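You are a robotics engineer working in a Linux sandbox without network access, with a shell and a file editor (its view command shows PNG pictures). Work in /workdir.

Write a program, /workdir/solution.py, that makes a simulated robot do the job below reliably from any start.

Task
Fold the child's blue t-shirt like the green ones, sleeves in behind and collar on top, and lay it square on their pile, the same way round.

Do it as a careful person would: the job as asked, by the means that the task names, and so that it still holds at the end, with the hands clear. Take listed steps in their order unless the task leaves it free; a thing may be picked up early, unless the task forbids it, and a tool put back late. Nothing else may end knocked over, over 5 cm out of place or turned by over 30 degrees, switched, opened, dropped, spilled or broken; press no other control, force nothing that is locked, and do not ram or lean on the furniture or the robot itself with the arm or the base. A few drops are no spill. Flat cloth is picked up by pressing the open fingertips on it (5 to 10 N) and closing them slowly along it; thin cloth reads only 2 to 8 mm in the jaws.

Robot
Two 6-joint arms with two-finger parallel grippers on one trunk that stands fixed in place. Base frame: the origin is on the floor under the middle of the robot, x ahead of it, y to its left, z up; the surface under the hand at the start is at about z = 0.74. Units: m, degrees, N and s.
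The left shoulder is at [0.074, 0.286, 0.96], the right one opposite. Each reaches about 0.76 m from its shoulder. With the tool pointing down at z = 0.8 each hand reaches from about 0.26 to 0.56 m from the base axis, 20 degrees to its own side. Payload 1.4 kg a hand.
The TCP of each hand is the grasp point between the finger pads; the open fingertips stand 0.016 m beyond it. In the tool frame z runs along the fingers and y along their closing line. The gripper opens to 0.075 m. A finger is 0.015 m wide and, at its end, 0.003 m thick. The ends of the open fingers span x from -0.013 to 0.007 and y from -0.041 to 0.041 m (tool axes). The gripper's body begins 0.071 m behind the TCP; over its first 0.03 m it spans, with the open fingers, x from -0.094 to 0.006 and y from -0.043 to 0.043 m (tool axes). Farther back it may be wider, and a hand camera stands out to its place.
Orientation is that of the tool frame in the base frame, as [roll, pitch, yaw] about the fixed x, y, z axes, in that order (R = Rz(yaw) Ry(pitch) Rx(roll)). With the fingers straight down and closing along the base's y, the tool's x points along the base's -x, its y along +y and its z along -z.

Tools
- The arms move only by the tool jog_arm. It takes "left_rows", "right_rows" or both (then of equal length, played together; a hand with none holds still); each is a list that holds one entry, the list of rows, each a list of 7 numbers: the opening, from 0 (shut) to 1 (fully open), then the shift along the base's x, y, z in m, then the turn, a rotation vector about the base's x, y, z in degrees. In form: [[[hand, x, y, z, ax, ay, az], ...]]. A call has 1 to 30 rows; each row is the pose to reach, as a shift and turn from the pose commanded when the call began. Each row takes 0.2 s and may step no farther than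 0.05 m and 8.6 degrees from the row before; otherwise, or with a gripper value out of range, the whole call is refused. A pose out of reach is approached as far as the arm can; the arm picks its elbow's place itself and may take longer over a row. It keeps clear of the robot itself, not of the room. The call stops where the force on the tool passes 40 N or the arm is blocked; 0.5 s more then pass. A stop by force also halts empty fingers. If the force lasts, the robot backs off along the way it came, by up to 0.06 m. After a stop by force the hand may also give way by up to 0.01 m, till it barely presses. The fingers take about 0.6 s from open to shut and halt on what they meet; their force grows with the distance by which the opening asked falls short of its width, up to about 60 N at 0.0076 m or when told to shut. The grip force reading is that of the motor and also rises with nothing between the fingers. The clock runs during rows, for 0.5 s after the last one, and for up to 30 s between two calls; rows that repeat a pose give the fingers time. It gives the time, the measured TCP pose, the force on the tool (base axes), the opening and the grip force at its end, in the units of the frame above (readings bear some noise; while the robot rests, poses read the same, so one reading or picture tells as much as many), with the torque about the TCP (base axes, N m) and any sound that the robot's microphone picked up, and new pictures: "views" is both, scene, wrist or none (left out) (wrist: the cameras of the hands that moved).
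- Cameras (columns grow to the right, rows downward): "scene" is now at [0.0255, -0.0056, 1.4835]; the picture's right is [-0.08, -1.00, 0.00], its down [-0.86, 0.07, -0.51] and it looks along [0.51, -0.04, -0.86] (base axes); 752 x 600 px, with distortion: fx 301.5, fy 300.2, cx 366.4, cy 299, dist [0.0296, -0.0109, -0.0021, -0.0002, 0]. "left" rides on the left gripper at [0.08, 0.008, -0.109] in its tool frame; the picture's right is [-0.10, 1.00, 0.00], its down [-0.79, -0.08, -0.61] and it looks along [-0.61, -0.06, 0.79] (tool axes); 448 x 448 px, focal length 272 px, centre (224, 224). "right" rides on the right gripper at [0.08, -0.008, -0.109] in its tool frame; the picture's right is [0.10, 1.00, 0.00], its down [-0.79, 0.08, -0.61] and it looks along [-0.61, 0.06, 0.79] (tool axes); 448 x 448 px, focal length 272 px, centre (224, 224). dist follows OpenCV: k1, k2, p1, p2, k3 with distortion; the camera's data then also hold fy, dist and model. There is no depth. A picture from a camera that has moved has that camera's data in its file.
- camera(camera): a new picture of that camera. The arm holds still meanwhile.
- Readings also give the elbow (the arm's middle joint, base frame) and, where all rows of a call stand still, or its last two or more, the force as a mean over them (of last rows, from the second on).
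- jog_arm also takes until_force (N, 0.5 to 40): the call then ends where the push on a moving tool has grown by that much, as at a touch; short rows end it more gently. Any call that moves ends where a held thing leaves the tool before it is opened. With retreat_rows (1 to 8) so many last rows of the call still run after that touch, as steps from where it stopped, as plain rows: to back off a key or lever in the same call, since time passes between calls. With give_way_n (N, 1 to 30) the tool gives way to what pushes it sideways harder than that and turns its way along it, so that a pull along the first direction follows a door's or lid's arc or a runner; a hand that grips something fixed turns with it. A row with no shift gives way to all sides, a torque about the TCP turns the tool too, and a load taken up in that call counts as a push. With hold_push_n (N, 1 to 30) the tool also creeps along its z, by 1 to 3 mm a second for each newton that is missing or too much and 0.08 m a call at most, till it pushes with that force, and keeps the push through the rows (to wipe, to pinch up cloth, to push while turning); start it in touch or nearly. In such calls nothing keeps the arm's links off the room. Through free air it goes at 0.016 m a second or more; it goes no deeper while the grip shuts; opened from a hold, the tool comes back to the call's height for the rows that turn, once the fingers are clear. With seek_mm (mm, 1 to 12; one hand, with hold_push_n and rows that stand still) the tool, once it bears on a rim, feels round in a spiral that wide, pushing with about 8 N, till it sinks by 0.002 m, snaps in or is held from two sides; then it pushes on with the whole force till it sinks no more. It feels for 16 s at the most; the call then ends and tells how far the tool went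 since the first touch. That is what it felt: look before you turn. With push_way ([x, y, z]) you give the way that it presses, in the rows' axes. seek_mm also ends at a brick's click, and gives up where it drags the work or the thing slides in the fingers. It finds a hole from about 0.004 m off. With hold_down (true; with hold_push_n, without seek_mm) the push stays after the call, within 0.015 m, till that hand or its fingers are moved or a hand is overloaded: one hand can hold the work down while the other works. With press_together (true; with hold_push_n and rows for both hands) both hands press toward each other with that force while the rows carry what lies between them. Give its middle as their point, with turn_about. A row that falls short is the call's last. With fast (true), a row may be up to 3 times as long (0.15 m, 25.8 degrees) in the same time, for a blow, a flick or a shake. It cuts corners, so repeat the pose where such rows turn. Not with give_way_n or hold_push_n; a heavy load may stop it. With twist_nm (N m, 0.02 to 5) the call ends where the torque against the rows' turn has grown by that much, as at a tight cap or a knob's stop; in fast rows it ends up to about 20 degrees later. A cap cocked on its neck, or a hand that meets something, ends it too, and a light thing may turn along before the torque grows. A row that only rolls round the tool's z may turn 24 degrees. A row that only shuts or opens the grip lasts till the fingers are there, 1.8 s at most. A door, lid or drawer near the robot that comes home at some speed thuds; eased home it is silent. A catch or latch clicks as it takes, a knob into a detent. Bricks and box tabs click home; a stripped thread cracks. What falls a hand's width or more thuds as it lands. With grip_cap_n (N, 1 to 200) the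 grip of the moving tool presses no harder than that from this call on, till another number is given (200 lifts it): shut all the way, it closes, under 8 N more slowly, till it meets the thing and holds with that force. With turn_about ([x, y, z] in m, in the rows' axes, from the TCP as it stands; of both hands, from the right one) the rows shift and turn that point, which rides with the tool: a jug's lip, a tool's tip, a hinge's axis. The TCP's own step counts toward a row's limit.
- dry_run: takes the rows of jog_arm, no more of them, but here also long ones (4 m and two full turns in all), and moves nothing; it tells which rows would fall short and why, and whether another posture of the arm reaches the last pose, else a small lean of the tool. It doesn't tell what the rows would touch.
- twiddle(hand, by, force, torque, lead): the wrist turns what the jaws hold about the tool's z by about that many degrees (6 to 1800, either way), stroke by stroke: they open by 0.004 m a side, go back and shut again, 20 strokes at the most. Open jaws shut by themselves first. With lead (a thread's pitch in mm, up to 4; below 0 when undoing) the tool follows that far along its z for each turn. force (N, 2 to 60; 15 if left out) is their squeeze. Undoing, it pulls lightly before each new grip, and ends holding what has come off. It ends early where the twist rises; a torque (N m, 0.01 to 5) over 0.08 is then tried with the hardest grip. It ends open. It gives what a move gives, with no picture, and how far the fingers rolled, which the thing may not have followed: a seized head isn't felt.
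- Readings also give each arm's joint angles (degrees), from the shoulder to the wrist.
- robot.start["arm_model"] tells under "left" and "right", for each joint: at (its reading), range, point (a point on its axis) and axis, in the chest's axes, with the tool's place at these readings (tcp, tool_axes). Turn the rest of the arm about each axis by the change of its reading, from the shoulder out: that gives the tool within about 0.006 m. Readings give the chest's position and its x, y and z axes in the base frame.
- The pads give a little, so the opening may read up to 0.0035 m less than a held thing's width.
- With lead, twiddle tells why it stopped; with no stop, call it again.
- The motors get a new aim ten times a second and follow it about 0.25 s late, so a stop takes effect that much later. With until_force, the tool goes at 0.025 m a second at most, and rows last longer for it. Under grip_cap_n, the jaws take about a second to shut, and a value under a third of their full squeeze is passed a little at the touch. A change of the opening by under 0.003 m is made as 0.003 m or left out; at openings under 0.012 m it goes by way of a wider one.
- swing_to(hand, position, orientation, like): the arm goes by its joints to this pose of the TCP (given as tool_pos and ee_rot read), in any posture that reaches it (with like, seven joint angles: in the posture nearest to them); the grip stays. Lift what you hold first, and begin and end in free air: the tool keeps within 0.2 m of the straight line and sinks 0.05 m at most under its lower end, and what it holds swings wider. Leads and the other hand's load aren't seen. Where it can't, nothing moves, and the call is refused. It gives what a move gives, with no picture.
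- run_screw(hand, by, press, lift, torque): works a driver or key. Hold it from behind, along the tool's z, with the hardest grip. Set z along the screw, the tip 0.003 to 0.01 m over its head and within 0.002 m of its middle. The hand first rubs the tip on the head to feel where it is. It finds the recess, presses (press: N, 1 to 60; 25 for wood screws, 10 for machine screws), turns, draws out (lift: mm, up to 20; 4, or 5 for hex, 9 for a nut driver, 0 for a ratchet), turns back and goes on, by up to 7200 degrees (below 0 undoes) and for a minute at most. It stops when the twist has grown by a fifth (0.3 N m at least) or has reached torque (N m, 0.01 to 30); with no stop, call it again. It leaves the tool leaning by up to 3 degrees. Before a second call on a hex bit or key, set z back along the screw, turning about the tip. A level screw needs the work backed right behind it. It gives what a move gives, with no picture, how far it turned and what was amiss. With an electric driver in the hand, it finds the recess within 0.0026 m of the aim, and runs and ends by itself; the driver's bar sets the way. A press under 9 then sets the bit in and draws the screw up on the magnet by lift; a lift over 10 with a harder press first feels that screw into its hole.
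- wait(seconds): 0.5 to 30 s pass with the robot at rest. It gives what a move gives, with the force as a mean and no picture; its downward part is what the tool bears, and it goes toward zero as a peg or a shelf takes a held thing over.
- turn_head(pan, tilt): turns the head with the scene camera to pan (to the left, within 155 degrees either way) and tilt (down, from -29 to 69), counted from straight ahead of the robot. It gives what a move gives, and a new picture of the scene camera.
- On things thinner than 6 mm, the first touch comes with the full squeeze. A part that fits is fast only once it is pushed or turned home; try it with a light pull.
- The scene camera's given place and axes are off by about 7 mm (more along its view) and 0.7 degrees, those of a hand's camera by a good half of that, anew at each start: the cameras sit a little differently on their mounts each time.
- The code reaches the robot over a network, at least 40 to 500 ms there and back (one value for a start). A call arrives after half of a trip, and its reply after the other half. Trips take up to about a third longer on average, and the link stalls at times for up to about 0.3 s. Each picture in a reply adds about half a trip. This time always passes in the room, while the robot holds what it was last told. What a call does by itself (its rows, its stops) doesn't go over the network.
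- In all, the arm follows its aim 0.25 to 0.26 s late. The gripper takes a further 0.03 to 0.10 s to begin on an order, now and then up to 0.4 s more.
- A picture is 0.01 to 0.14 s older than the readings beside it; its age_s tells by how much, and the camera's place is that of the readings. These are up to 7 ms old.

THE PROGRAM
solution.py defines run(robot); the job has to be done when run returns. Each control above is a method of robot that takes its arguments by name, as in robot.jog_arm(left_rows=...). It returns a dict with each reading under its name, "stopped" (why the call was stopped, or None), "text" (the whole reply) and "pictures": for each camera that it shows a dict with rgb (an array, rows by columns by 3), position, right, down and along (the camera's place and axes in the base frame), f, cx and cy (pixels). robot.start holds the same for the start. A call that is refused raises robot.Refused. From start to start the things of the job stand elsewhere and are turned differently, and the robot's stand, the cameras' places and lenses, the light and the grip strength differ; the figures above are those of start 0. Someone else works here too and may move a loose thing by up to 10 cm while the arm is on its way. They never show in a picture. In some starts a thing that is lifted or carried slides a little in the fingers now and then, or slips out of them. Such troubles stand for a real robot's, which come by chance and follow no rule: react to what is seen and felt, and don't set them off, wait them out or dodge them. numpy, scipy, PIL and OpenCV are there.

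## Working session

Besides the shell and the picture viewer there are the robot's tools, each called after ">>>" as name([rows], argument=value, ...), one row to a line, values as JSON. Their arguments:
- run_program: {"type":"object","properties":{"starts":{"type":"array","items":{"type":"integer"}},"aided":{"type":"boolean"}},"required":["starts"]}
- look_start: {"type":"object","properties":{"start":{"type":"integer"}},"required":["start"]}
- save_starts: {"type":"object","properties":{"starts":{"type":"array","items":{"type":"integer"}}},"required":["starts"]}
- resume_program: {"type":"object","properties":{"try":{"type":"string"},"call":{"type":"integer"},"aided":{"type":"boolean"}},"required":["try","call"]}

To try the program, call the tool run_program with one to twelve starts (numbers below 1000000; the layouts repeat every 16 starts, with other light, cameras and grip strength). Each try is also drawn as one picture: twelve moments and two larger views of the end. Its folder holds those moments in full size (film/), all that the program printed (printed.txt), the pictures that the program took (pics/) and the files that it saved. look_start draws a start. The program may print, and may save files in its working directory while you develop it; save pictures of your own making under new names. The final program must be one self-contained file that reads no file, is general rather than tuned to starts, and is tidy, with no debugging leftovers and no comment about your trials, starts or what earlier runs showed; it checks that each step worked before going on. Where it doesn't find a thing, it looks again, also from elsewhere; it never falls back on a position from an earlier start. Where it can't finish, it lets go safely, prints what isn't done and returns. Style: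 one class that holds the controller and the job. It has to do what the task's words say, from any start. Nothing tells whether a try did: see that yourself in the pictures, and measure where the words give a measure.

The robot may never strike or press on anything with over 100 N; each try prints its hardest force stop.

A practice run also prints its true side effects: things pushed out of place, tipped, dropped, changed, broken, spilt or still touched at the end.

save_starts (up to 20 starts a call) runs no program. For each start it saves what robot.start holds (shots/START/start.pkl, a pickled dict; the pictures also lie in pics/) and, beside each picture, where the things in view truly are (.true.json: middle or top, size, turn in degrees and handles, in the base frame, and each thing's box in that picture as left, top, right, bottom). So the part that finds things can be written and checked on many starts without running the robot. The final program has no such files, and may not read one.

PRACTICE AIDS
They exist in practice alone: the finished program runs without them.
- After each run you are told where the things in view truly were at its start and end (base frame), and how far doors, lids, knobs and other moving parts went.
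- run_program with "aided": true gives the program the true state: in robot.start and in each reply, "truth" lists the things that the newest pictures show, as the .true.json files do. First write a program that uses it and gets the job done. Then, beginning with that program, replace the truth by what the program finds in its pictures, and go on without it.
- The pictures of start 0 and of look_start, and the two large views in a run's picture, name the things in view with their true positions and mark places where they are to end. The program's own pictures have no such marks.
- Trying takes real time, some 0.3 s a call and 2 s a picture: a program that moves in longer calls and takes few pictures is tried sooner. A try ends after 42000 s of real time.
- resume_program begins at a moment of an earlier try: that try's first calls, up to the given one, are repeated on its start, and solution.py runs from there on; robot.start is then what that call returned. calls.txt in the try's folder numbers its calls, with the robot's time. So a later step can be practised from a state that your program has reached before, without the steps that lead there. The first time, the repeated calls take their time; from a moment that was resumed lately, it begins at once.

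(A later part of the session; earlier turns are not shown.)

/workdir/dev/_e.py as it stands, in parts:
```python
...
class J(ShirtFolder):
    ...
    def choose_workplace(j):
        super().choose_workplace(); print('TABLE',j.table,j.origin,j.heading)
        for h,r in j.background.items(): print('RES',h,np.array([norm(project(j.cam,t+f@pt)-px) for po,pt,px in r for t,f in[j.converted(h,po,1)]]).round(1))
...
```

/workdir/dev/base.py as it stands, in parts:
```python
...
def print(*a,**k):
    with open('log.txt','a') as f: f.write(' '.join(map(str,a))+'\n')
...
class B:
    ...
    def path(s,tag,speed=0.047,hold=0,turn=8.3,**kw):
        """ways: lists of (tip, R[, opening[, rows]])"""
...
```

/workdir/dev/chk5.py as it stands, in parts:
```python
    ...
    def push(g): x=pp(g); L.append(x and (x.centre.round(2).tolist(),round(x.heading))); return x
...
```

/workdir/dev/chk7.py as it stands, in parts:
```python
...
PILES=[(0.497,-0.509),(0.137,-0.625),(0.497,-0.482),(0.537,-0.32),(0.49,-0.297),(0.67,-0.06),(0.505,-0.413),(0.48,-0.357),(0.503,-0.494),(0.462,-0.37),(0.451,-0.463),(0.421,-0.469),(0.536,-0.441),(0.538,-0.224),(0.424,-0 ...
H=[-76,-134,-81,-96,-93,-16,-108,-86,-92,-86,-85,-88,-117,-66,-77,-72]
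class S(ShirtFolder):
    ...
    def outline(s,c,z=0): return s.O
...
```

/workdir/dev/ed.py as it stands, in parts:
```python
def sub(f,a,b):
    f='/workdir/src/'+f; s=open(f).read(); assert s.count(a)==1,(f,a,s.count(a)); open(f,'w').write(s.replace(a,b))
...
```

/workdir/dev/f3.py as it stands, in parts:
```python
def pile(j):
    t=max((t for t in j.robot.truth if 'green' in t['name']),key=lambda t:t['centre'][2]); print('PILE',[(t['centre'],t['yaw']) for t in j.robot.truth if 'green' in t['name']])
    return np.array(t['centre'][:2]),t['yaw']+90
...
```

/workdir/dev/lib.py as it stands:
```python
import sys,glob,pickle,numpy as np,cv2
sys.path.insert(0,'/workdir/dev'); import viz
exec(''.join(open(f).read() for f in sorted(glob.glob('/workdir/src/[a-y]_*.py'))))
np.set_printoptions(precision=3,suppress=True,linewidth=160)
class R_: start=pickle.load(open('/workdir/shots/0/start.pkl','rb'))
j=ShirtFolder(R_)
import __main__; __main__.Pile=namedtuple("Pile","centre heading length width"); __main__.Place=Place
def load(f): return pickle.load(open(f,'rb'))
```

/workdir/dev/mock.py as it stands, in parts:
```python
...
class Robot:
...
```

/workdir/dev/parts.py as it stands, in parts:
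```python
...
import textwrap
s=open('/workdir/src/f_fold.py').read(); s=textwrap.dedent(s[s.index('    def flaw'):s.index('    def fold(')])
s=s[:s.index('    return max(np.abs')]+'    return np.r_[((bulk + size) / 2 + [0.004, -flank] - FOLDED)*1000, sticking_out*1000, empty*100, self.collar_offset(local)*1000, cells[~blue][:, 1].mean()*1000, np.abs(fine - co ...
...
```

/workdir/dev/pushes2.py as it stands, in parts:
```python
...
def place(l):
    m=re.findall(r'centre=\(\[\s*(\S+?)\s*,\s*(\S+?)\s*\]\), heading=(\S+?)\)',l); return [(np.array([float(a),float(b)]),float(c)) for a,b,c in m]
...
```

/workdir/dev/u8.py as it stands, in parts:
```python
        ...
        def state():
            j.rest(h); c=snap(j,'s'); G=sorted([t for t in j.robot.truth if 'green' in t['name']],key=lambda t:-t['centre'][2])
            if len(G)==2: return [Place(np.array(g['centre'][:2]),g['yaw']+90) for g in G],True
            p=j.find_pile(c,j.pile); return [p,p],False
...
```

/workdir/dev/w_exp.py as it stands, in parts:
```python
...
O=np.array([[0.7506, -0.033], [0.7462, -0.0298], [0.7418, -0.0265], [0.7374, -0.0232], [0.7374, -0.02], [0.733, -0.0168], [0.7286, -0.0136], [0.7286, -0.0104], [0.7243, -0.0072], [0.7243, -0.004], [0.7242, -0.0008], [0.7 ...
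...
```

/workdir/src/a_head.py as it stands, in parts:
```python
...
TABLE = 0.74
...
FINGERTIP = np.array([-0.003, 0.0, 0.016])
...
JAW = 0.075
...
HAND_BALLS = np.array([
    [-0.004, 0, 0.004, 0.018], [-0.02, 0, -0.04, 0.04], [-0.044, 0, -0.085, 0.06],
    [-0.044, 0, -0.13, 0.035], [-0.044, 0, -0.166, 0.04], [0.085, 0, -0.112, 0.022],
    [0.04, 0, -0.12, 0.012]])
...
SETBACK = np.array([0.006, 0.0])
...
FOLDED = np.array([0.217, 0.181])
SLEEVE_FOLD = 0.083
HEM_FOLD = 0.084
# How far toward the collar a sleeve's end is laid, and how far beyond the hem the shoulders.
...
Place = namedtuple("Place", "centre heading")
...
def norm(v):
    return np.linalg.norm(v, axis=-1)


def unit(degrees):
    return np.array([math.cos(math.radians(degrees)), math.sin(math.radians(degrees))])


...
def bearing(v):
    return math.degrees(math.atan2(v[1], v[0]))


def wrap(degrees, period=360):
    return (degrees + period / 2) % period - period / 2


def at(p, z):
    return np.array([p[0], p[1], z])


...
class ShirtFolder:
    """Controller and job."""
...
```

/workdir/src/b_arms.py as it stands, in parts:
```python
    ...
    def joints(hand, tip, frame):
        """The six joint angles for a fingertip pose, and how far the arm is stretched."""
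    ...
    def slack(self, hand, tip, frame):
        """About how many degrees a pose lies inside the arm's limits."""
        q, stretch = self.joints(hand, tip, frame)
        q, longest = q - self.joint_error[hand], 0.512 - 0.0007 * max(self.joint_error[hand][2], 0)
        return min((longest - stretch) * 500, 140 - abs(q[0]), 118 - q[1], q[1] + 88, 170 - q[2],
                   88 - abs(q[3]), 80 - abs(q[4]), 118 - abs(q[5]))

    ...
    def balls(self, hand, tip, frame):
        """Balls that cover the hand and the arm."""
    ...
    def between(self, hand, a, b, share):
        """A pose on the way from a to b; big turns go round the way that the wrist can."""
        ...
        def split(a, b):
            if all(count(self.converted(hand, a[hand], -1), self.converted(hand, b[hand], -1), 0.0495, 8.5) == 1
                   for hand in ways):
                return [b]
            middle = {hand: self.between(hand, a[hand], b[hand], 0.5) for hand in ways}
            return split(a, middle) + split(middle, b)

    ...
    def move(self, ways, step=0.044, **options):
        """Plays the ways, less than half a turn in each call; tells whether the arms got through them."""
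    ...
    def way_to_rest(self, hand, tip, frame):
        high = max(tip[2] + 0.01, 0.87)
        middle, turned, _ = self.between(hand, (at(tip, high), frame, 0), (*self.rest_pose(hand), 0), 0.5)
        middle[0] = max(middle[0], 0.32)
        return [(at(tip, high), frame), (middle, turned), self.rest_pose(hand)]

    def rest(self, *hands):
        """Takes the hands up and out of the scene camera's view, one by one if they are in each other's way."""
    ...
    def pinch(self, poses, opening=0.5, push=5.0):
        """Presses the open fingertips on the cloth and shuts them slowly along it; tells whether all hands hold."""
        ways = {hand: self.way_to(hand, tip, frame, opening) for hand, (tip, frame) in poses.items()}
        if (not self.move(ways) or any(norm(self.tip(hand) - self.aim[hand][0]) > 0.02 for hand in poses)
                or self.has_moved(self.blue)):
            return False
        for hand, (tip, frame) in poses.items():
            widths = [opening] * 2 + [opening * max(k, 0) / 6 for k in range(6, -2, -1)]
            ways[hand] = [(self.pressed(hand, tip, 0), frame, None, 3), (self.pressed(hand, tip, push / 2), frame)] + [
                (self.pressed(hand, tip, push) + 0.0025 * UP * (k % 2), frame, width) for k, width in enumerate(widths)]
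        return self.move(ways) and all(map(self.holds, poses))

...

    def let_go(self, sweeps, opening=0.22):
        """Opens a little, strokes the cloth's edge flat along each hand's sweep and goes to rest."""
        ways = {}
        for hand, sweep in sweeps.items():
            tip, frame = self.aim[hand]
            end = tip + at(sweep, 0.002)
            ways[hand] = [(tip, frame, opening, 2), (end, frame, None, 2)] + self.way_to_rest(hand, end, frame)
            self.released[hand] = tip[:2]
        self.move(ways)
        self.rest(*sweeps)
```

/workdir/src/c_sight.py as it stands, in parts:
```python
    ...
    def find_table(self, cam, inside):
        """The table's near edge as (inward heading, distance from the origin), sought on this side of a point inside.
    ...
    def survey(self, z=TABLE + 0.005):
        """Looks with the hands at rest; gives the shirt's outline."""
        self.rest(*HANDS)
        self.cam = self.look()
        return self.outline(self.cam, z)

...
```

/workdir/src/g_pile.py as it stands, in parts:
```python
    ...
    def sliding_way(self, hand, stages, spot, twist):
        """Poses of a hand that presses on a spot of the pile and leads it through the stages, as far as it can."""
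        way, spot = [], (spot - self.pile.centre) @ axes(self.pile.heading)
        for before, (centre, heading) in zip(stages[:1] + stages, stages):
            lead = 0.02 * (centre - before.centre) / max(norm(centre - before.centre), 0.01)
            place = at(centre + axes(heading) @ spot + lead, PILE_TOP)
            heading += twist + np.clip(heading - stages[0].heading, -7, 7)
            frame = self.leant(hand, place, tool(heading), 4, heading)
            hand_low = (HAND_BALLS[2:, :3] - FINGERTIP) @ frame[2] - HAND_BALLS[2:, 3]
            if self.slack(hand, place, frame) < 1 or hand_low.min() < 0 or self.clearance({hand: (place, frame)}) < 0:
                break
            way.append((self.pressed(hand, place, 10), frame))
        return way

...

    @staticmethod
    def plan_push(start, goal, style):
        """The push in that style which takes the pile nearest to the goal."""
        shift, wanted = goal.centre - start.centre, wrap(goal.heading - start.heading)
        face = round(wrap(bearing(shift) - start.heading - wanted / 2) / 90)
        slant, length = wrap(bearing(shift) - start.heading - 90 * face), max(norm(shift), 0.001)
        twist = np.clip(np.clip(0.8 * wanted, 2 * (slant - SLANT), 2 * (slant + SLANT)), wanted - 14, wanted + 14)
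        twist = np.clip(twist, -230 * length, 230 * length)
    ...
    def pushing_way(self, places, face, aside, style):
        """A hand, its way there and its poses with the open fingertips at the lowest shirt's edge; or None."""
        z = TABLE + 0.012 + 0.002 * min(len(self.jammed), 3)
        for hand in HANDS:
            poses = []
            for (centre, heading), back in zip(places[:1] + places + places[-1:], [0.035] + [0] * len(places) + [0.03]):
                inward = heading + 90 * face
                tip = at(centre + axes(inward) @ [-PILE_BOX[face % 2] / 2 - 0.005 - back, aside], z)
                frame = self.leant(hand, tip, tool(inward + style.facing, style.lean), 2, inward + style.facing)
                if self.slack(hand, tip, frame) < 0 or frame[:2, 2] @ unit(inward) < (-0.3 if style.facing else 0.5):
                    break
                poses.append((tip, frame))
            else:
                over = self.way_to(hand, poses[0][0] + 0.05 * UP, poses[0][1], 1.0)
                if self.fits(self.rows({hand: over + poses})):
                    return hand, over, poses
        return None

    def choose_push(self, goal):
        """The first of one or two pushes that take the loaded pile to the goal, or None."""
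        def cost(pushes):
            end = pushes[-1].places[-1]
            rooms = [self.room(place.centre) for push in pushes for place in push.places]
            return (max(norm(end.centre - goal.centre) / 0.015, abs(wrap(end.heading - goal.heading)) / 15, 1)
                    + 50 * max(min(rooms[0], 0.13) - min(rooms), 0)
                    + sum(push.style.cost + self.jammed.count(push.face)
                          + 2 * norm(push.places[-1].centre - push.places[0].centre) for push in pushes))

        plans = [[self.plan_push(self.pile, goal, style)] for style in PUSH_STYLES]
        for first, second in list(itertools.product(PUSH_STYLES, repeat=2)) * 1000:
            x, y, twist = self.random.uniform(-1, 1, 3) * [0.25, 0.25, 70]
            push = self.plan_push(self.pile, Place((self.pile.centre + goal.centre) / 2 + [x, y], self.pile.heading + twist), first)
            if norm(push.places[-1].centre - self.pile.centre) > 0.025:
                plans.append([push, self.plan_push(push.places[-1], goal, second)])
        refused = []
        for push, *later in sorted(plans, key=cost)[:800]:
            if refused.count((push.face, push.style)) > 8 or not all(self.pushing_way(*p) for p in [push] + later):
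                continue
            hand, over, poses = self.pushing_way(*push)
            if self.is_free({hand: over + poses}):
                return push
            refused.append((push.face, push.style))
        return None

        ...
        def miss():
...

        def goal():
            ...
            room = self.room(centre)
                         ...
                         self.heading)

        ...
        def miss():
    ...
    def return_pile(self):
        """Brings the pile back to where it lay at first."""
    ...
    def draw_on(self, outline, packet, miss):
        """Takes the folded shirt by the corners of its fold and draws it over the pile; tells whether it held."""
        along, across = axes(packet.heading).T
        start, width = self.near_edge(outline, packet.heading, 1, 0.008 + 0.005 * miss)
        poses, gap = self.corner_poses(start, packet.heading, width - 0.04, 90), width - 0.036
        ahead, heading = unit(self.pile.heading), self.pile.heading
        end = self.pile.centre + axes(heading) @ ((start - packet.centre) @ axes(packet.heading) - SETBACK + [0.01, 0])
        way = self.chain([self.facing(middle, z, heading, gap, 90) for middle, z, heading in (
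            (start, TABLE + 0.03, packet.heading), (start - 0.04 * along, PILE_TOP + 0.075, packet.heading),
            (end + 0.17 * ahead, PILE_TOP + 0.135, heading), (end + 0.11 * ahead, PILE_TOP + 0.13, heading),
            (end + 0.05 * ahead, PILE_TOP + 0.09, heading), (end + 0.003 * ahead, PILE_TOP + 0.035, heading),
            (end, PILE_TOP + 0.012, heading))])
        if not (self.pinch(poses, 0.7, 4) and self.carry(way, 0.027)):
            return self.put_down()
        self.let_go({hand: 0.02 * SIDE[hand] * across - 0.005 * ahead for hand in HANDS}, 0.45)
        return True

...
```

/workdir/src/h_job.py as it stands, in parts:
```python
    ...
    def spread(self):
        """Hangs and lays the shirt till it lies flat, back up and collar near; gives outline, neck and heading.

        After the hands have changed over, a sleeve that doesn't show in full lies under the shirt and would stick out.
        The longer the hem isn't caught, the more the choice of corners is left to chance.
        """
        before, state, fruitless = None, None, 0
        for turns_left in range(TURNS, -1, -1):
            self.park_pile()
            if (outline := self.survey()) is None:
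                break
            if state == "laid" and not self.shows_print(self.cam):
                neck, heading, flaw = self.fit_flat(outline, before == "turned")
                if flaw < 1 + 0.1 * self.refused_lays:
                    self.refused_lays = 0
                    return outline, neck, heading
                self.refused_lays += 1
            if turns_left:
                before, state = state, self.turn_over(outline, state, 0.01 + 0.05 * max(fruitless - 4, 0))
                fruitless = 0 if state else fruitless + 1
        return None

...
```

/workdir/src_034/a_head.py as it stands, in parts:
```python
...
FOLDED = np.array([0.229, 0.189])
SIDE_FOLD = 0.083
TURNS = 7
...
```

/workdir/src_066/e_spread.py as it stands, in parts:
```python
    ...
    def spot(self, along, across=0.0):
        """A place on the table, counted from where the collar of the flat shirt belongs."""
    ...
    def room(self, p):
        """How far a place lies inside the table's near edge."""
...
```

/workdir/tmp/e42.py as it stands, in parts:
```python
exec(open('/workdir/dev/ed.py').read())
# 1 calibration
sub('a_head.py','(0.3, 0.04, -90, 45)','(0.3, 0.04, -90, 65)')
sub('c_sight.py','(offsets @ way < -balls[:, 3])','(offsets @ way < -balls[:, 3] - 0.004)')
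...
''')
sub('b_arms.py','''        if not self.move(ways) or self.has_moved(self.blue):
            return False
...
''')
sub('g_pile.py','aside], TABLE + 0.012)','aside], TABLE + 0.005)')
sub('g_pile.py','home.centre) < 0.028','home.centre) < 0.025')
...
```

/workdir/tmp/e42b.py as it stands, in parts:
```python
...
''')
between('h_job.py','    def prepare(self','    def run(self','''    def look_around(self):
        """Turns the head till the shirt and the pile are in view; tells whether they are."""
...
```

```bash
cd /workdir; ls runs/067_start373/film; cat > tmp/s.py <<'E'
exec(open('/workdir/dev/lib.py').read())
f=open('/workdir/runs/067_start373/state.pkl','rb')
while f.peek(1):
    t,d=pickle.load(f)
    if 757<t<774:
        tip,R=d['aim']['right'][:2]; B=j.balls('right',tip,R)
        print(round(t,1),tip,'lean',round(np.degrees(np.arccos(-R[2,2]))),'head',round(bearing(R[:,2])),'q',j.joints('right',tip,R)[0].round(),round(j.joints('right',tip,R)[1],3),'low',(B[:,2]-B[:,3]-TABLE).round(3))
print(B)
E
python tmp/s.py; cat dev/pushes.py
```

```text
00_0s.png
01_223s.png
02_333s.png
03_470s.png
04_582s.png
05_618s.png
06_671s.png
07_741s.png
08_805s.png
09_834s.png
10_845s.png
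11_852s.png
757.2 [0.381 0.123 0.754] lean 10 head -19 q [  60.   68.   48.   61.  -10. -100.] 0.493 low [0.008 0.026 0.046 0.116 0.146 0.133 0.143 0.148 0.212 0.267 0.229 0.248 0.276 0.303 0.331]
760.0 [0.418 0.109 0.749] lean 10 head -21 q [  56.   72.   42.   64.  -10. -103.] 0.501 low [0.003 0.021 0.041 0.111 0.141 0.128 0.138 0.143 0.207 0.251 0.221 0.24  0.266 0.291 0.316]
762.6 [0.454 0.094 0.751] lean 14 head -22 q [  53.   75.   36.   65.  -14. -105.] 0.506 low [0.005 0.021 0.039 0.108 0.138 0.135 0.142 0.141 0.204 0.237 0.213 0.235 0.257 0.28  0.303]
765.4 [0.489 0.078 0.752] lean 24 head -24 q [  52.   77.   36.   60.  -23. -105.] 0.506 low [0.005 0.017 0.028 0.094 0.122 0.143 0.142 0.127 0.188 0.228 0.209 0.22  0.244 0.269 0.293]
768.0 [0.524 0.061 0.749] lean 36 head -25 q [  51.   81.   36.   54.  -35. -107.] 0.507 low [-0.     0.004  0.006  0.068  0.092  0.142  0.132  0.099  0.157  0.212  0.201  0.193  0.22   0.248  0.275]
770.6 [0.559 0.043 0.744] lean 51 head -25 q [  50.   85.   39.   39.  -49. -110.] 0.504 low [-0.008 -0.014 -0.025  0.029  0.046  0.131  0.111  0.06   0.109  0.194  0.192  0.151  0.185  0.219  0.253]
773.3 [0.593 0.024 0.742] lean 63 head -27 q [  48.   93.   32.   28.  -59. -119.] 0.51 low [-0.011 -0.028 -0.049 -0.003  0.008  0.116  0.09   0.029  0.066  0.155  0.172  0.109  0.144  0.179  0.214]
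[[ 0.583  0.03   0.747  0.018]
 [ 0.542  0.051  0.752  0.04 ]
 [ 0.497  0.075  0.751  0.06 ]
 [ 0.461  0.094  0.772  0.035]
 [ 0.433  0.108  0.788  0.04 ]
 [ 0.526  0.056  0.878  0.022]
 [ 0.502  0.07   0.842  0.012]
 [ 0.46   0.138  0.809  0.04 ]
 [ 0.41   0.083  0.854  0.048]
 [ 0.251 -0.091  0.945  0.05 ]
 [ 0.162 -0.188  0.952  0.04 ]
 [ 0.376  0.046  0.889  0.04 ]
 [ 0.342  0.009  0.924  0.04 ]
 [ 0.308 -0.028  0.959  0.04 ]
 [ 0.274 -0.065  0.994  0.04 ]]
"""true motion of the loaded pile per push, from the blue truth"""
import sys,glob,re,ast; exec(open('/workdir/dev/lib.py').read())
def rigid(A,B):
    a,b=A[:,:2]@[1,1j],B[:,:2]@[1,1j]; r=((b-b.mean())*(a-a.mean()).conj()).sum(); r/=abs(r); return r,b.mean()-r*a.mean(),np.abs(b-b.mean()-r*(a-a.mean())).max()
def place(l):
    m=re.findall(r'centre=\(\[\s*(\S+?)\s*,\s*(\S+?)\s*\]\), heading=(\S+?)\)',l); return [(np.array([float(a),float(b)]),float(c)) for a,b,c in m]
for run in sys.argv[1:]:
  for d in sorted(glob.glob(f'/workdir/runs/{run}_*')):
    L=open(d+'/log.txt').read().split('\n'); K=None; pend=None; tips=[]; G=None
    for l in L:
        if m:=re.match(r'\s+pic(\d+) truth (\[\[.*?\]\]) \S+ \S+ (.*)',l):
            K1=np.array(ast.literal_eval(m[2])); G1=ast.literal_eval(m[3])
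            if pend is not None and 'K' not in pend: pend['K']=(K,K1,G,G1,m[1])
            K,G=K1,G1
        elif l.startswith('push_pile<'):
            m=re.search(r'\|(\w) \[(.*?)\].*F\[(.*?)\]',l); tips.append((m[1],np.array(m[2].split(),float),'STOP' in l))
        elif l.startswith('PUSH_PILE'):
            P=place(l)
            if len(P)==2: pend=dict(exp=P[1],tips=tips[-3:],start=seen)
            tips=[]
        elif l.startswith('SIGHT_PILE'):
            seen=place(l)[0]
            if pend and 'K' in pend:
                K0,K1,G0,G1,n=pend['K']; r,t,res=rigid(K0,K1); s,h=pend['start']; tw=np.degrees(np.angle(r))
                if G1: e=complex(*G1[0][0]); h1=G1[0][1]; s0=(e-t)/r; h0=h1-tw
                elif G0: s0=complex(*G0[0][0]); h0=G0[0][1]; e=r*s0+t; h1=h0+tw
                else: s0=complex(*s); h0=h; e=r*s0+t; h1=h+tw
                print(d[-12:],n,'T' if G0 or G1 else '?','start err',np.round([(s[0]-s0.real)*1e3,(s[1]-s0.imag)*1e3,wrap(h-h0)]).astype(int),'| plan',np.round([*(pend['exp'][0]-s)*1e3,wrap(pend['exp'][1]-h)]).astype(int),'true',np.round([(e-s0).real*1e3,(e-s0).imag*1e3,tw]).astype(int),'| seen err',np.round([(seen[0][0]-e.real)*1e3,(seen[0][1]-e.imag)*1e3,wrap(seen[1]-h1)]).astype(int),'res',round(res*1e3),pend['tips'][1][0],'STOP'*any(t[2] for t in pend['tips']))
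                pend=None
```

View /workdir/runs/067_start373/film.png

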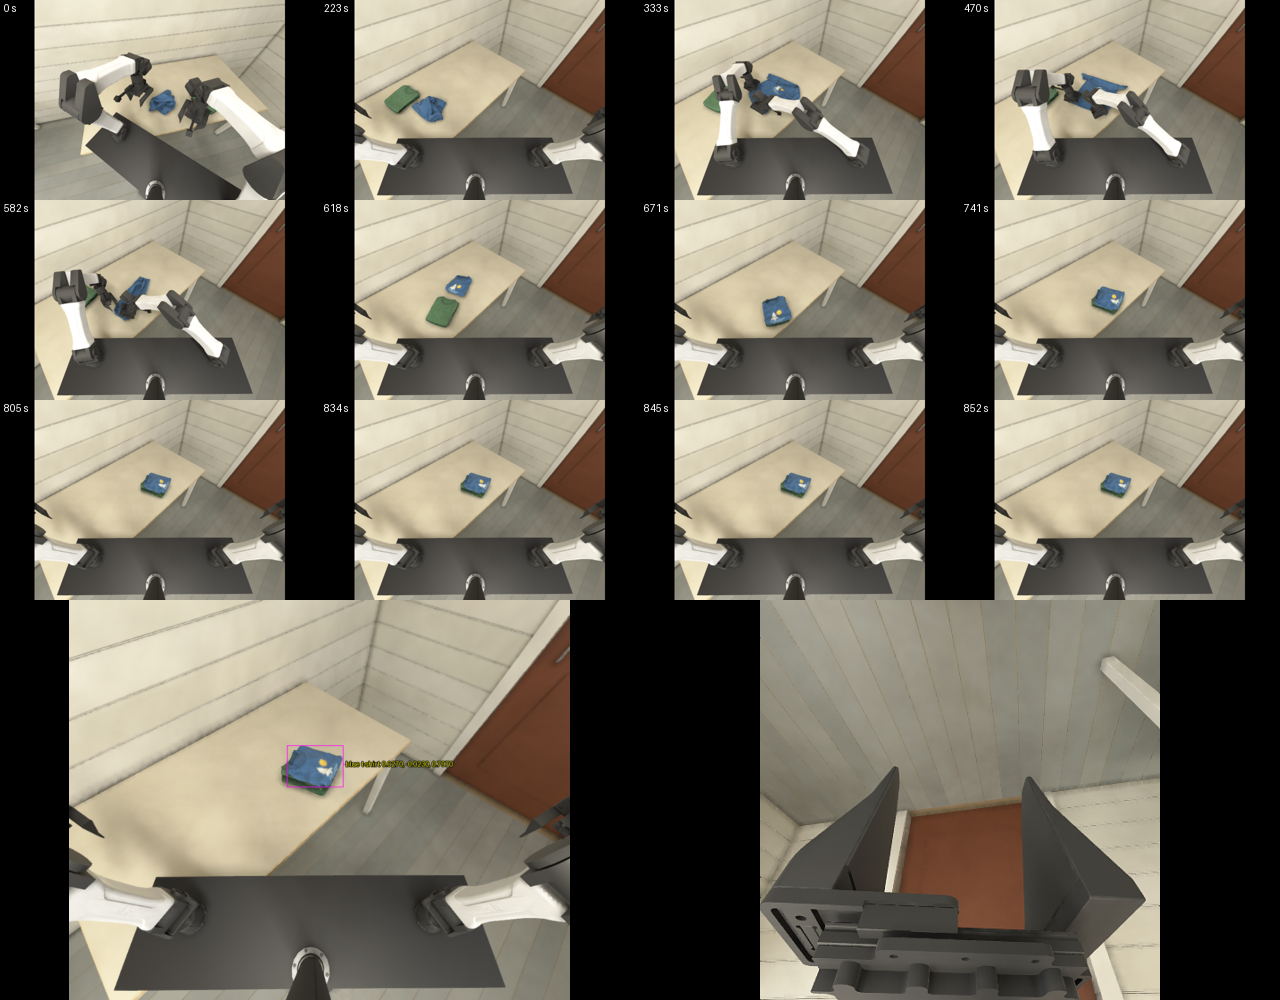

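```bash
cd /workdir; cat > tmp/e.py <<'E'
exec(open('/workdir/dev/ed.py').read())
sub('a_head.py','SLEEVE_FOLD = 0.083\nHEM_FOLD = 0.084','SLEEVE_FOLD = 0.08\nHEM_FOLD = 0.081')
sub('g_pile.py','- SETBACK + [0.01, 0])','+ [0.007, 0])')
sub('b_arms.py','''    @staticmethod
    def nudged(''','''    @staticmethod
    def underside(frame):
        """How far above the fingertips the gripper's body and the camera stay."""
        return ((HAND_BALLS[2:, :3] - FINGERTIP) @ frame[2] - HAND_BALLS[2:, 3]).min()

    @staticmethod
    def nudged(''')
sub('g_pile.py','''            hand_low = (HAND_BALLS[2:, :3] - FINGERTIP) @ frame[2] - HAND_BALLS[2:, 3]
            if self.slack(hand, place, frame) < 1 or hand_low.min() < 0 or''','''            if self.slack(hand, place, frame) < 1 or self.underside(frame) < 0 or''')
sub('g_pile.py','''                if self.slack(hand, tip, frame) < 0 or frame[:2, 2] @ unit(inward) < (-0.3 if style.facing else 0.5):
''','''                if (self.slack(hand, tip, frame) < 0 or self.underside(frame) < -0.006
                        or frame[:2, 2] @ unit(inward) < (-0.3 if style.facing else 0.5)):
''')
between('b_arms.py','    def let_go(','        self.move(ways)\n        self.rest(*sweeps)','''    def let_go(self, sweeps, opening=0.22):
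        """Opens a little, strokes the cloth's edge flat along each hand's sweep and goes to rest.

        Above that spot the jaws open wide, so that a thick bunch can't stay wedged in them.
        """
        ways = {}
        for hand, sweep in sweeps.items():
            tip, frame = self.aim[hand]
            end, loose = tip + at(sweep, 0.002), np.clip(4 * self.reading[hand + "_gripper_width"] / JAW, opening, 0.7)
            above, *away = self.way_to_rest(hand, end, frame)
            ways[hand] = [(tip, frame, loose, 2), (end, frame, None, 2), above, (*above, 1.0, 3), *away]
            self.released[hand] = tip[:2]
''')
sub('h_job.py','''            if (outline := self.survey()) is None:
                break
''','''            if (outline := self.survey()) is None or self.room(outline).max() < 0:
                break
''')
E
python tmp/e.py; cat dev/chk7.py; python dev/parts.py 067
```

```text
"""kinematic check of every motion with made-up outlines"""
import sys,time; sys.path.insert(0,'/workdir/dev'); from lib import *; import mock
PILES=[(0.497,-0.509),(0.137,-0.625),(0.497,-0.482),(0.537,-0.32),(0.49,-0.297),(0.67,-0.06),(0.505,-0.413),(0.48,-0.357),(0.503,-0.494),(0.462,-0.37),(0.451,-0.463),(0.421,-0.469),(0.536,-0.441),(0.538,-0.224),(0.424,-0.464),(0.498,-0.471)]
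H=[-76,-134,-81,-96,-93,-16,-108,-86,-92,-86,-85,-88,-117,-66,-77,-72]
class S(ShirtFolder):
    O=None; top=False
    def has_moved(s,c): return False
    def find_pile(s,c,e=None): return e
    def follow_cargo(s,e): return e
    def choose_push(s,g): r=super().choose_push(g); print('   ',r and (r.face,r.style,round(r.aside,3),s.pushing_way(*r)[0])); return r
    def outline(s,c,z=0): return s.O
    def plan_hold(s,a,b): return super().plan_hold(s.O if s.real else np.array([[0.1,-.5],[.9,-.5],[.9,.5],[.1,.5]]),a,b)
    def is_loaded(s,c,p): return s.top
    def move(s,ways,step=0.044,**k):
        rows=s.rows(ways,step); c=min(s.clearance(r) for r in rows); sl=min(s.slack(h,*r[h][:2]) for r in rows for h in r)
        if c<0 or sl<-1: print('   BAD',[sys._getframe(k).f_code.co_name for k in(1,2,3)],round(c,3),round(sl),[(h,v[0].round(2)) for h,v in min(rows,key=s.clearance if c<0 else lambda r:min(s.slack(h,*r[h][:2]) for h in r)).items()])
        return super().move(ways,step)
    def slide_pile(s,*a): r=super().slide_pile(*a); print('   slide',a[1:],r and (r.centre,round(r.heading))); return r
    def push_pile(s,*a): t=time.time(); r=super().push_pile(*a); print('   push',r and (r.centre,round(r.heading)),round(time.time()-t,1)); return r
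mock.base.slack=lambda *a:0
for lay in map(int,sys.argv[1:]):
    pic=load([f for f in sorted(glob.glob('/workdir/runs/0[45][026]_*/p001*')) if int(f.split('start')[1].split('/')[0])%16==lay][-1])
    r=mock.Robot(0,lambda s,c:pic); s=S(r); s.O=j.outline(pic); s.survey(); s.table=j.find_table(pic,s.O.mean(axis=0)); s.choose_workplace()
    s.home=s.pile=Place(np.array(PILES[lay]),H[lay]+90.); print('LAYOUT',lay,s.origin,s.heading); print(' park',s.park_pile()); s.survey()
    s.O=s.resample(np.array([s.spot(*p) for p in ((0.19,0.094),(0.41,0.094),(0.41,-0.094),(0.19,-0.094))]),400); print(' stack',s.stack(s.heading))
    s.top=True; print(' return',s.return_pile(),s.home,round(r.st['t']))
067_start364 53 table [-1.  2.  5. 11. 31.  9. 27.] 1.35
067_start364 79 table [-5.  1.  4. 12.  6.  0. 20.] 0.6
067_start364 87 pile  [-1.  8.  6. 12. 10. -1. 23.] 0.67
067_start365 70 table [-9. -6. 15. 19. -9. -4. 19.] 1.06
067_start365 78 pile  [-8. -6.  7. 11.  0.  1. 21.] 0.59
067_start366 53 table [ -2. -10.   6.  11.  11.   3.  17.] 0.6
067_start366 61 pile  [ -3. -10.   5.   8. -10.   2.  15.] 0.58
067_start367 59 table [ 3.  2.  4. 13. 13.  9. 22.] 0.63
067_start367 67 pile  [ 0. 10.  5. 10.  7. 12. 22.] 0.62
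067_start368 59 table [ 0.  3.  5. 15. 10. 12. 22.] 0.75
067_start368 67 pile  [-1.  7.  4. 10. 15. 11. 18.] 0.65
067_start369 91 table [-7.  9. 14. 19.  1.  3. 31.] 0.97
067_start369 100 pile  [-12.  15.   4.  13.   5.   2.  25.] 0.9
067_start370 53 table [-9. -5.  6. 19.  7.  7. 25.] 0.93
067_start370 61 pile  [-8.  2.  4. 12.  7.  7. 27.] 0.77
067_start372 68 table [-2. -0.  9. 15. 13.  4. 21.] 0.74
067_start372 76 pile  [-8.  6.  4. 10.  3.  2. 23.] 0.66
067_start372 107 table [ -6. -11.   3.  11.  -4.   5.  15.] 0.64
067_start372 115 pile  [ 1. -8.  3. 10. 14.  6. 17.] 0.61
067_start373 79 table [ 4. -3. 13. 18. 11. 19. 17.] 0.92
067_start373 87 pile  [-2. -1.  6. 14. 16. 13. 25.] 0.72
067_start375 61 table [  3. -14.   4.  14.  -5.   0.  20.] 0.82
067_start375 69 pile  [  3. -12.   4.  11.  -6.  -5.  22.] 0.73
067_start377 46 table [  4. -13.  11.  19. -17.  13.  15.] 0.94
067_start377 54 pile  [  3. -14.   7.  13.   3.   6.  15.] 0.84
067_start389 68 table [-4. -8. 10. 15. 18.  8. 16.] 0.8
067_start389 76 pile  [-1.  1.  4. 12. 14.  2. 18.] 0.61
```

View /workdir/tmp/r.png

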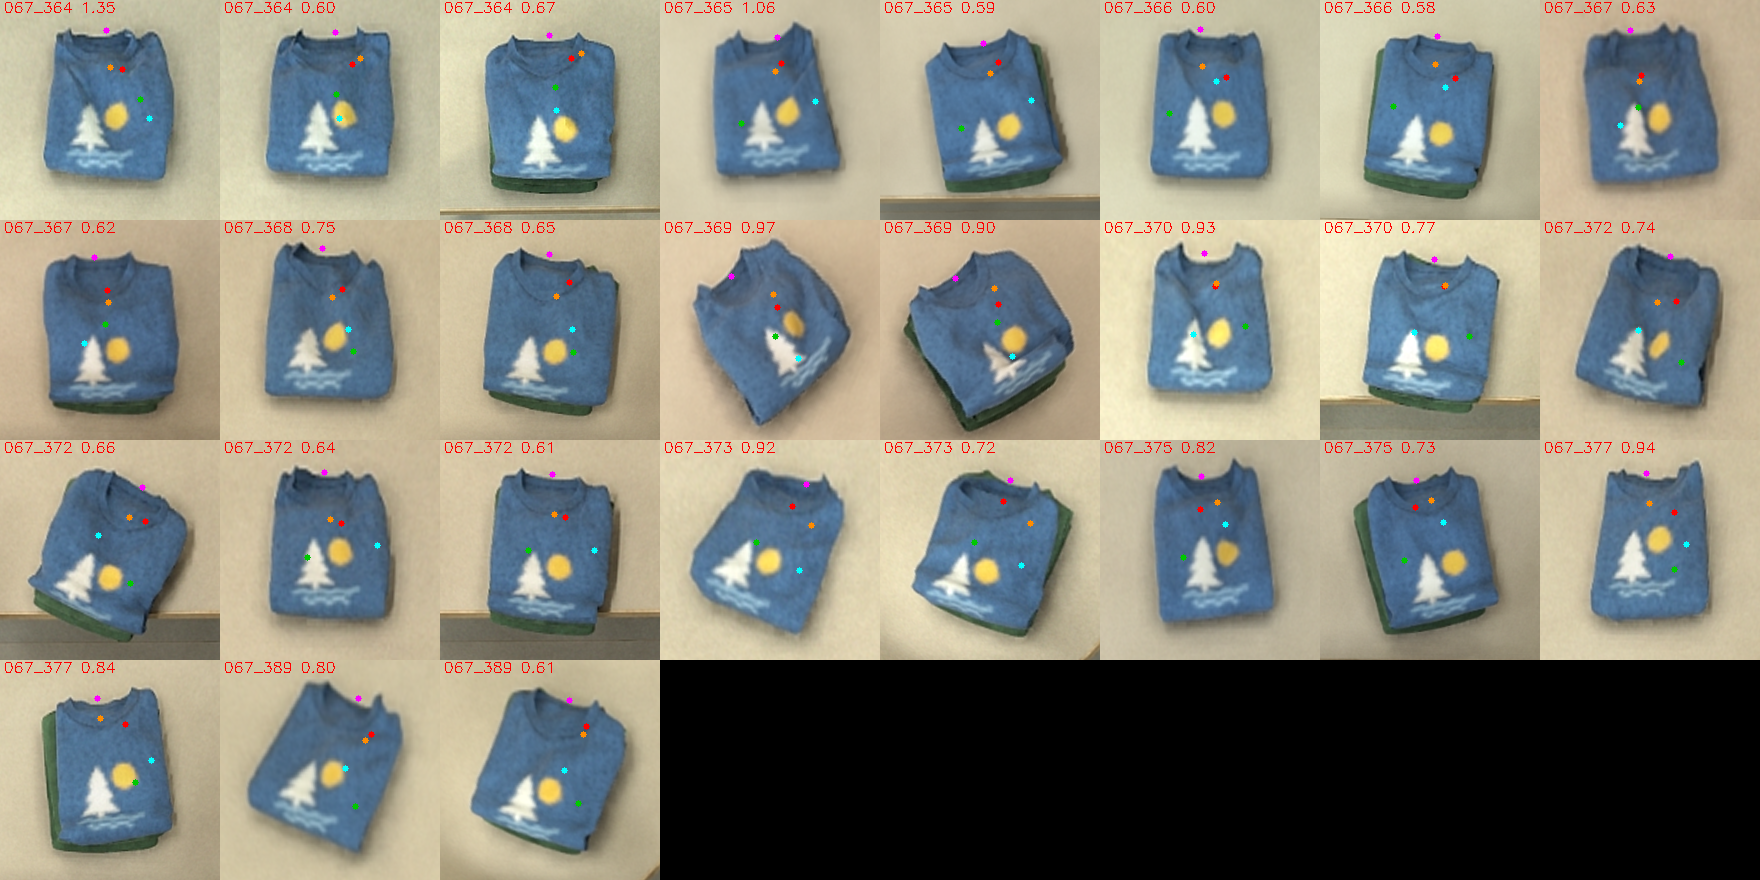

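```bash
cd /workdir; cat > tmp/e.py <<'E'
exec(open('/workdir/dev/ed.py').read())
sub('a_head.py','SLEEVE_FOLD = 0.08\nHEM_FOLD = 0.081','SIDE_FOLD = 0.081')
sub('f_fold.py','SLEEVE_FOLD','SIDE_FOLD'); sub('f_fold.py','HEM_FOLD','SIDE_FOLD')
sub('g_pile.py','''        refused = []
        for push, *later in sorted(plans, key=cost)[:800]:
''','''        ranked, refused = sorted(plans, key=cost), []
        for push, *later in (plan for k, plan in enumerate(ranked) if k < 600 or k % 4 == 0 or len(plan) == 1):
            if miss(([push] + later)[-1].places[-1]) > miss(self.pile) - 0.3:
                continue
''')
sub('g_pile.py','''        def cost(pushes):
            end = pushes[-1].places[-1]
            rooms = [self.room(place.centre) for push in pushes for place in push.places]
            return (max(norm(end.centre - goal.centre) / 0.015, abs(wrap(end.heading - goal.heading)) / 15, 1)
                    + 50 * max(min(rooms[0], 0.13) - min(rooms), 0)
''','''        def miss(place):
            return max(norm(place.centre - goal.centre) / 0.015, abs(wrap(place.heading - goal.heading)) / 15)

        def cost(pushes):
            rooms = [self.room(place.centre) for push in pushes for place in push.places]
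            return (max(miss(pushes[-1].places[-1]), 1) + 50 * max(min(rooms[0], 0.13) - min(rooms), 0)
''')
E
python tmp/e.py; cat > dev/chk8.py <<'E'
"""noisy pushes home"""
import sys,time; sys.path.insert(0,'/workdir/dev'); from lib import *; import mock
src=open('/workdir/dev/chk7.py').read(); exec(src[src.index('PILES='):src.index('for lay in')])
rng=np.random.default_rng(1)
class N(S):
    def choose_push(s,g): r=ShirtFolder.choose_push(s,g); s.log.append(r and (r.face,r.style.facing,s.pushing_way(*r)[0][0])); return r
    def push_pile(s,g):
        r=ShirtFolder.push_pile(s,g)
        if r: k=min(1,0.4+norm(r.centre-s.pile.centre)/0.15); r=Place(r.centre+k*rng.normal(0,0.01,2),r.heading+k*rng.normal(0,5))
        return r
lay=int(sys.argv[1])
pic=load([f for f in sorted(glob.glob('/workdir/runs/0[45][026]_*/p001*')) if int(f.split('start')[1].split('/')[0])%16==lay][-1])
for k in range(int(sys.argv[2])):
    r=mock.Robot(0,lambda s,c:pic); s=N(r); s.log=[]; s.O=j.outline(pic); s.survey(); s.table=table=j.find_table(pic,s.O.mean(axis=0)) if k==0 else table; s.choose_workplace(); s.random=rng
    s.home=Place(np.array(PILES[lay]),H[lay]+90.); s.pile=Place(s.spot(0.055,0)+rng.normal(0,0.015,2),s.heading+rng.normal(0,6)); s.top=True
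    if k==0 and lay==5: s.pile=Place(np.array([0.627,0.013]),67.)
    t=time.time(); ok=s.return_pile(); print(ok,round(norm(s.pile.centre-s.home.centre)*1000),round(wrap(s.pile.heading-s.home.heading)),s.log,round(time.time()-t),flush=True)
E
timeout 550 python dev/chk8.py 5 12
```

```text
False 62 -25 [(3, 0, 'l'), None, None, None, None, None, None, None] 41
True 11 -7 [(3, 180, 'l'), (3, 180, 'l'), (3, 0, 'l')] 8
True 11 -5 [(3, 180, 'l'), (1, 180, 'l'), (3, 0, 'l'), (3, 180, 'r'), (3, 180, 'r'), (3, 0, 'l')] 12
True 11 -4 [(3, 180, 'l'), (3, 0, 'l'), (3, 0, 'l')] 7
True 30 0 [(3, 180, 'l'), (1, 180, 'l'), (3, 0, 'l'), (3, 0, 'l'), (3, 0, 'l')] 12
   BAD ['push_pile', 'push_pile', 'bring_pile'] -0.0 17 [('left', array([0.26, 0.03, 0.82]))]
True 5 -8 [(3, 180, 'l'), (0, 180, 'l'), (0, 180, 'l'), (3, 0, 'l')] 11
True 11 -10 [(3, 180, 'l'), (1, 180, 'l'), (1, 180, 'l'), (1, 180, 'l'), (3, 0, 'l')] 22
True 14 -8 [(3, 180, 'l'), (1, 180, 'l'), (3, 0, 'l'), (3, 180, 'r'), (3, 0, 'l')] 13
   BAD ['push_pile', 'push_pile', 'bring_pile'] -0.001 20 [('left', array([0.25, 0.08, 0.82]))]
   BAD ['push_pile', 'push_pile', 'bring_pile'] -0.008 22 [('left', array([0.25, 0.08, 0.75]))]
True 10 -8 [(3, 180, 'l'), (1, 180, 'l'), (3, 180, 'l'), (0, 180, 'l'), (3, 0, 'l')] 16
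   BAD ['push_pile', 'push_pile', 'bring_pile'] -0.0 20 [('left', array([0.21, 0.38, 0.82]))]
   BAD ['push_pile', 'push_pile', 'bring_pile'] -0.0 11 [('left', array([0.24, 0.34, 0.81]))]
True 7 -9 [(2, 180, 'l'), (1, 180, 'l'), (3, 180, 'l'), (3, 0, 'l')] 11
   BAD ['push_pile', 'push_pile', 'bring_pile'] -0.0 10 [('left', array([0.26, 0.07, 0.82]))]
   BAD ['push_pile', 'push_pile', 'bring_pile'] -0.004 6 [('left', array([0.26, 0.07, 0.75]))]
True 20 0 [(3, 180, 'l'), (0, 180, 'l'), (3, 0, 'l'), (3, 0, 'l')] 9
True 4 -19 [(3, 180, 'l'), (1, 180, 'l'), (3, 0, 'l'), (3, 180, 'r'), (3, 0, 'l')] 11
```

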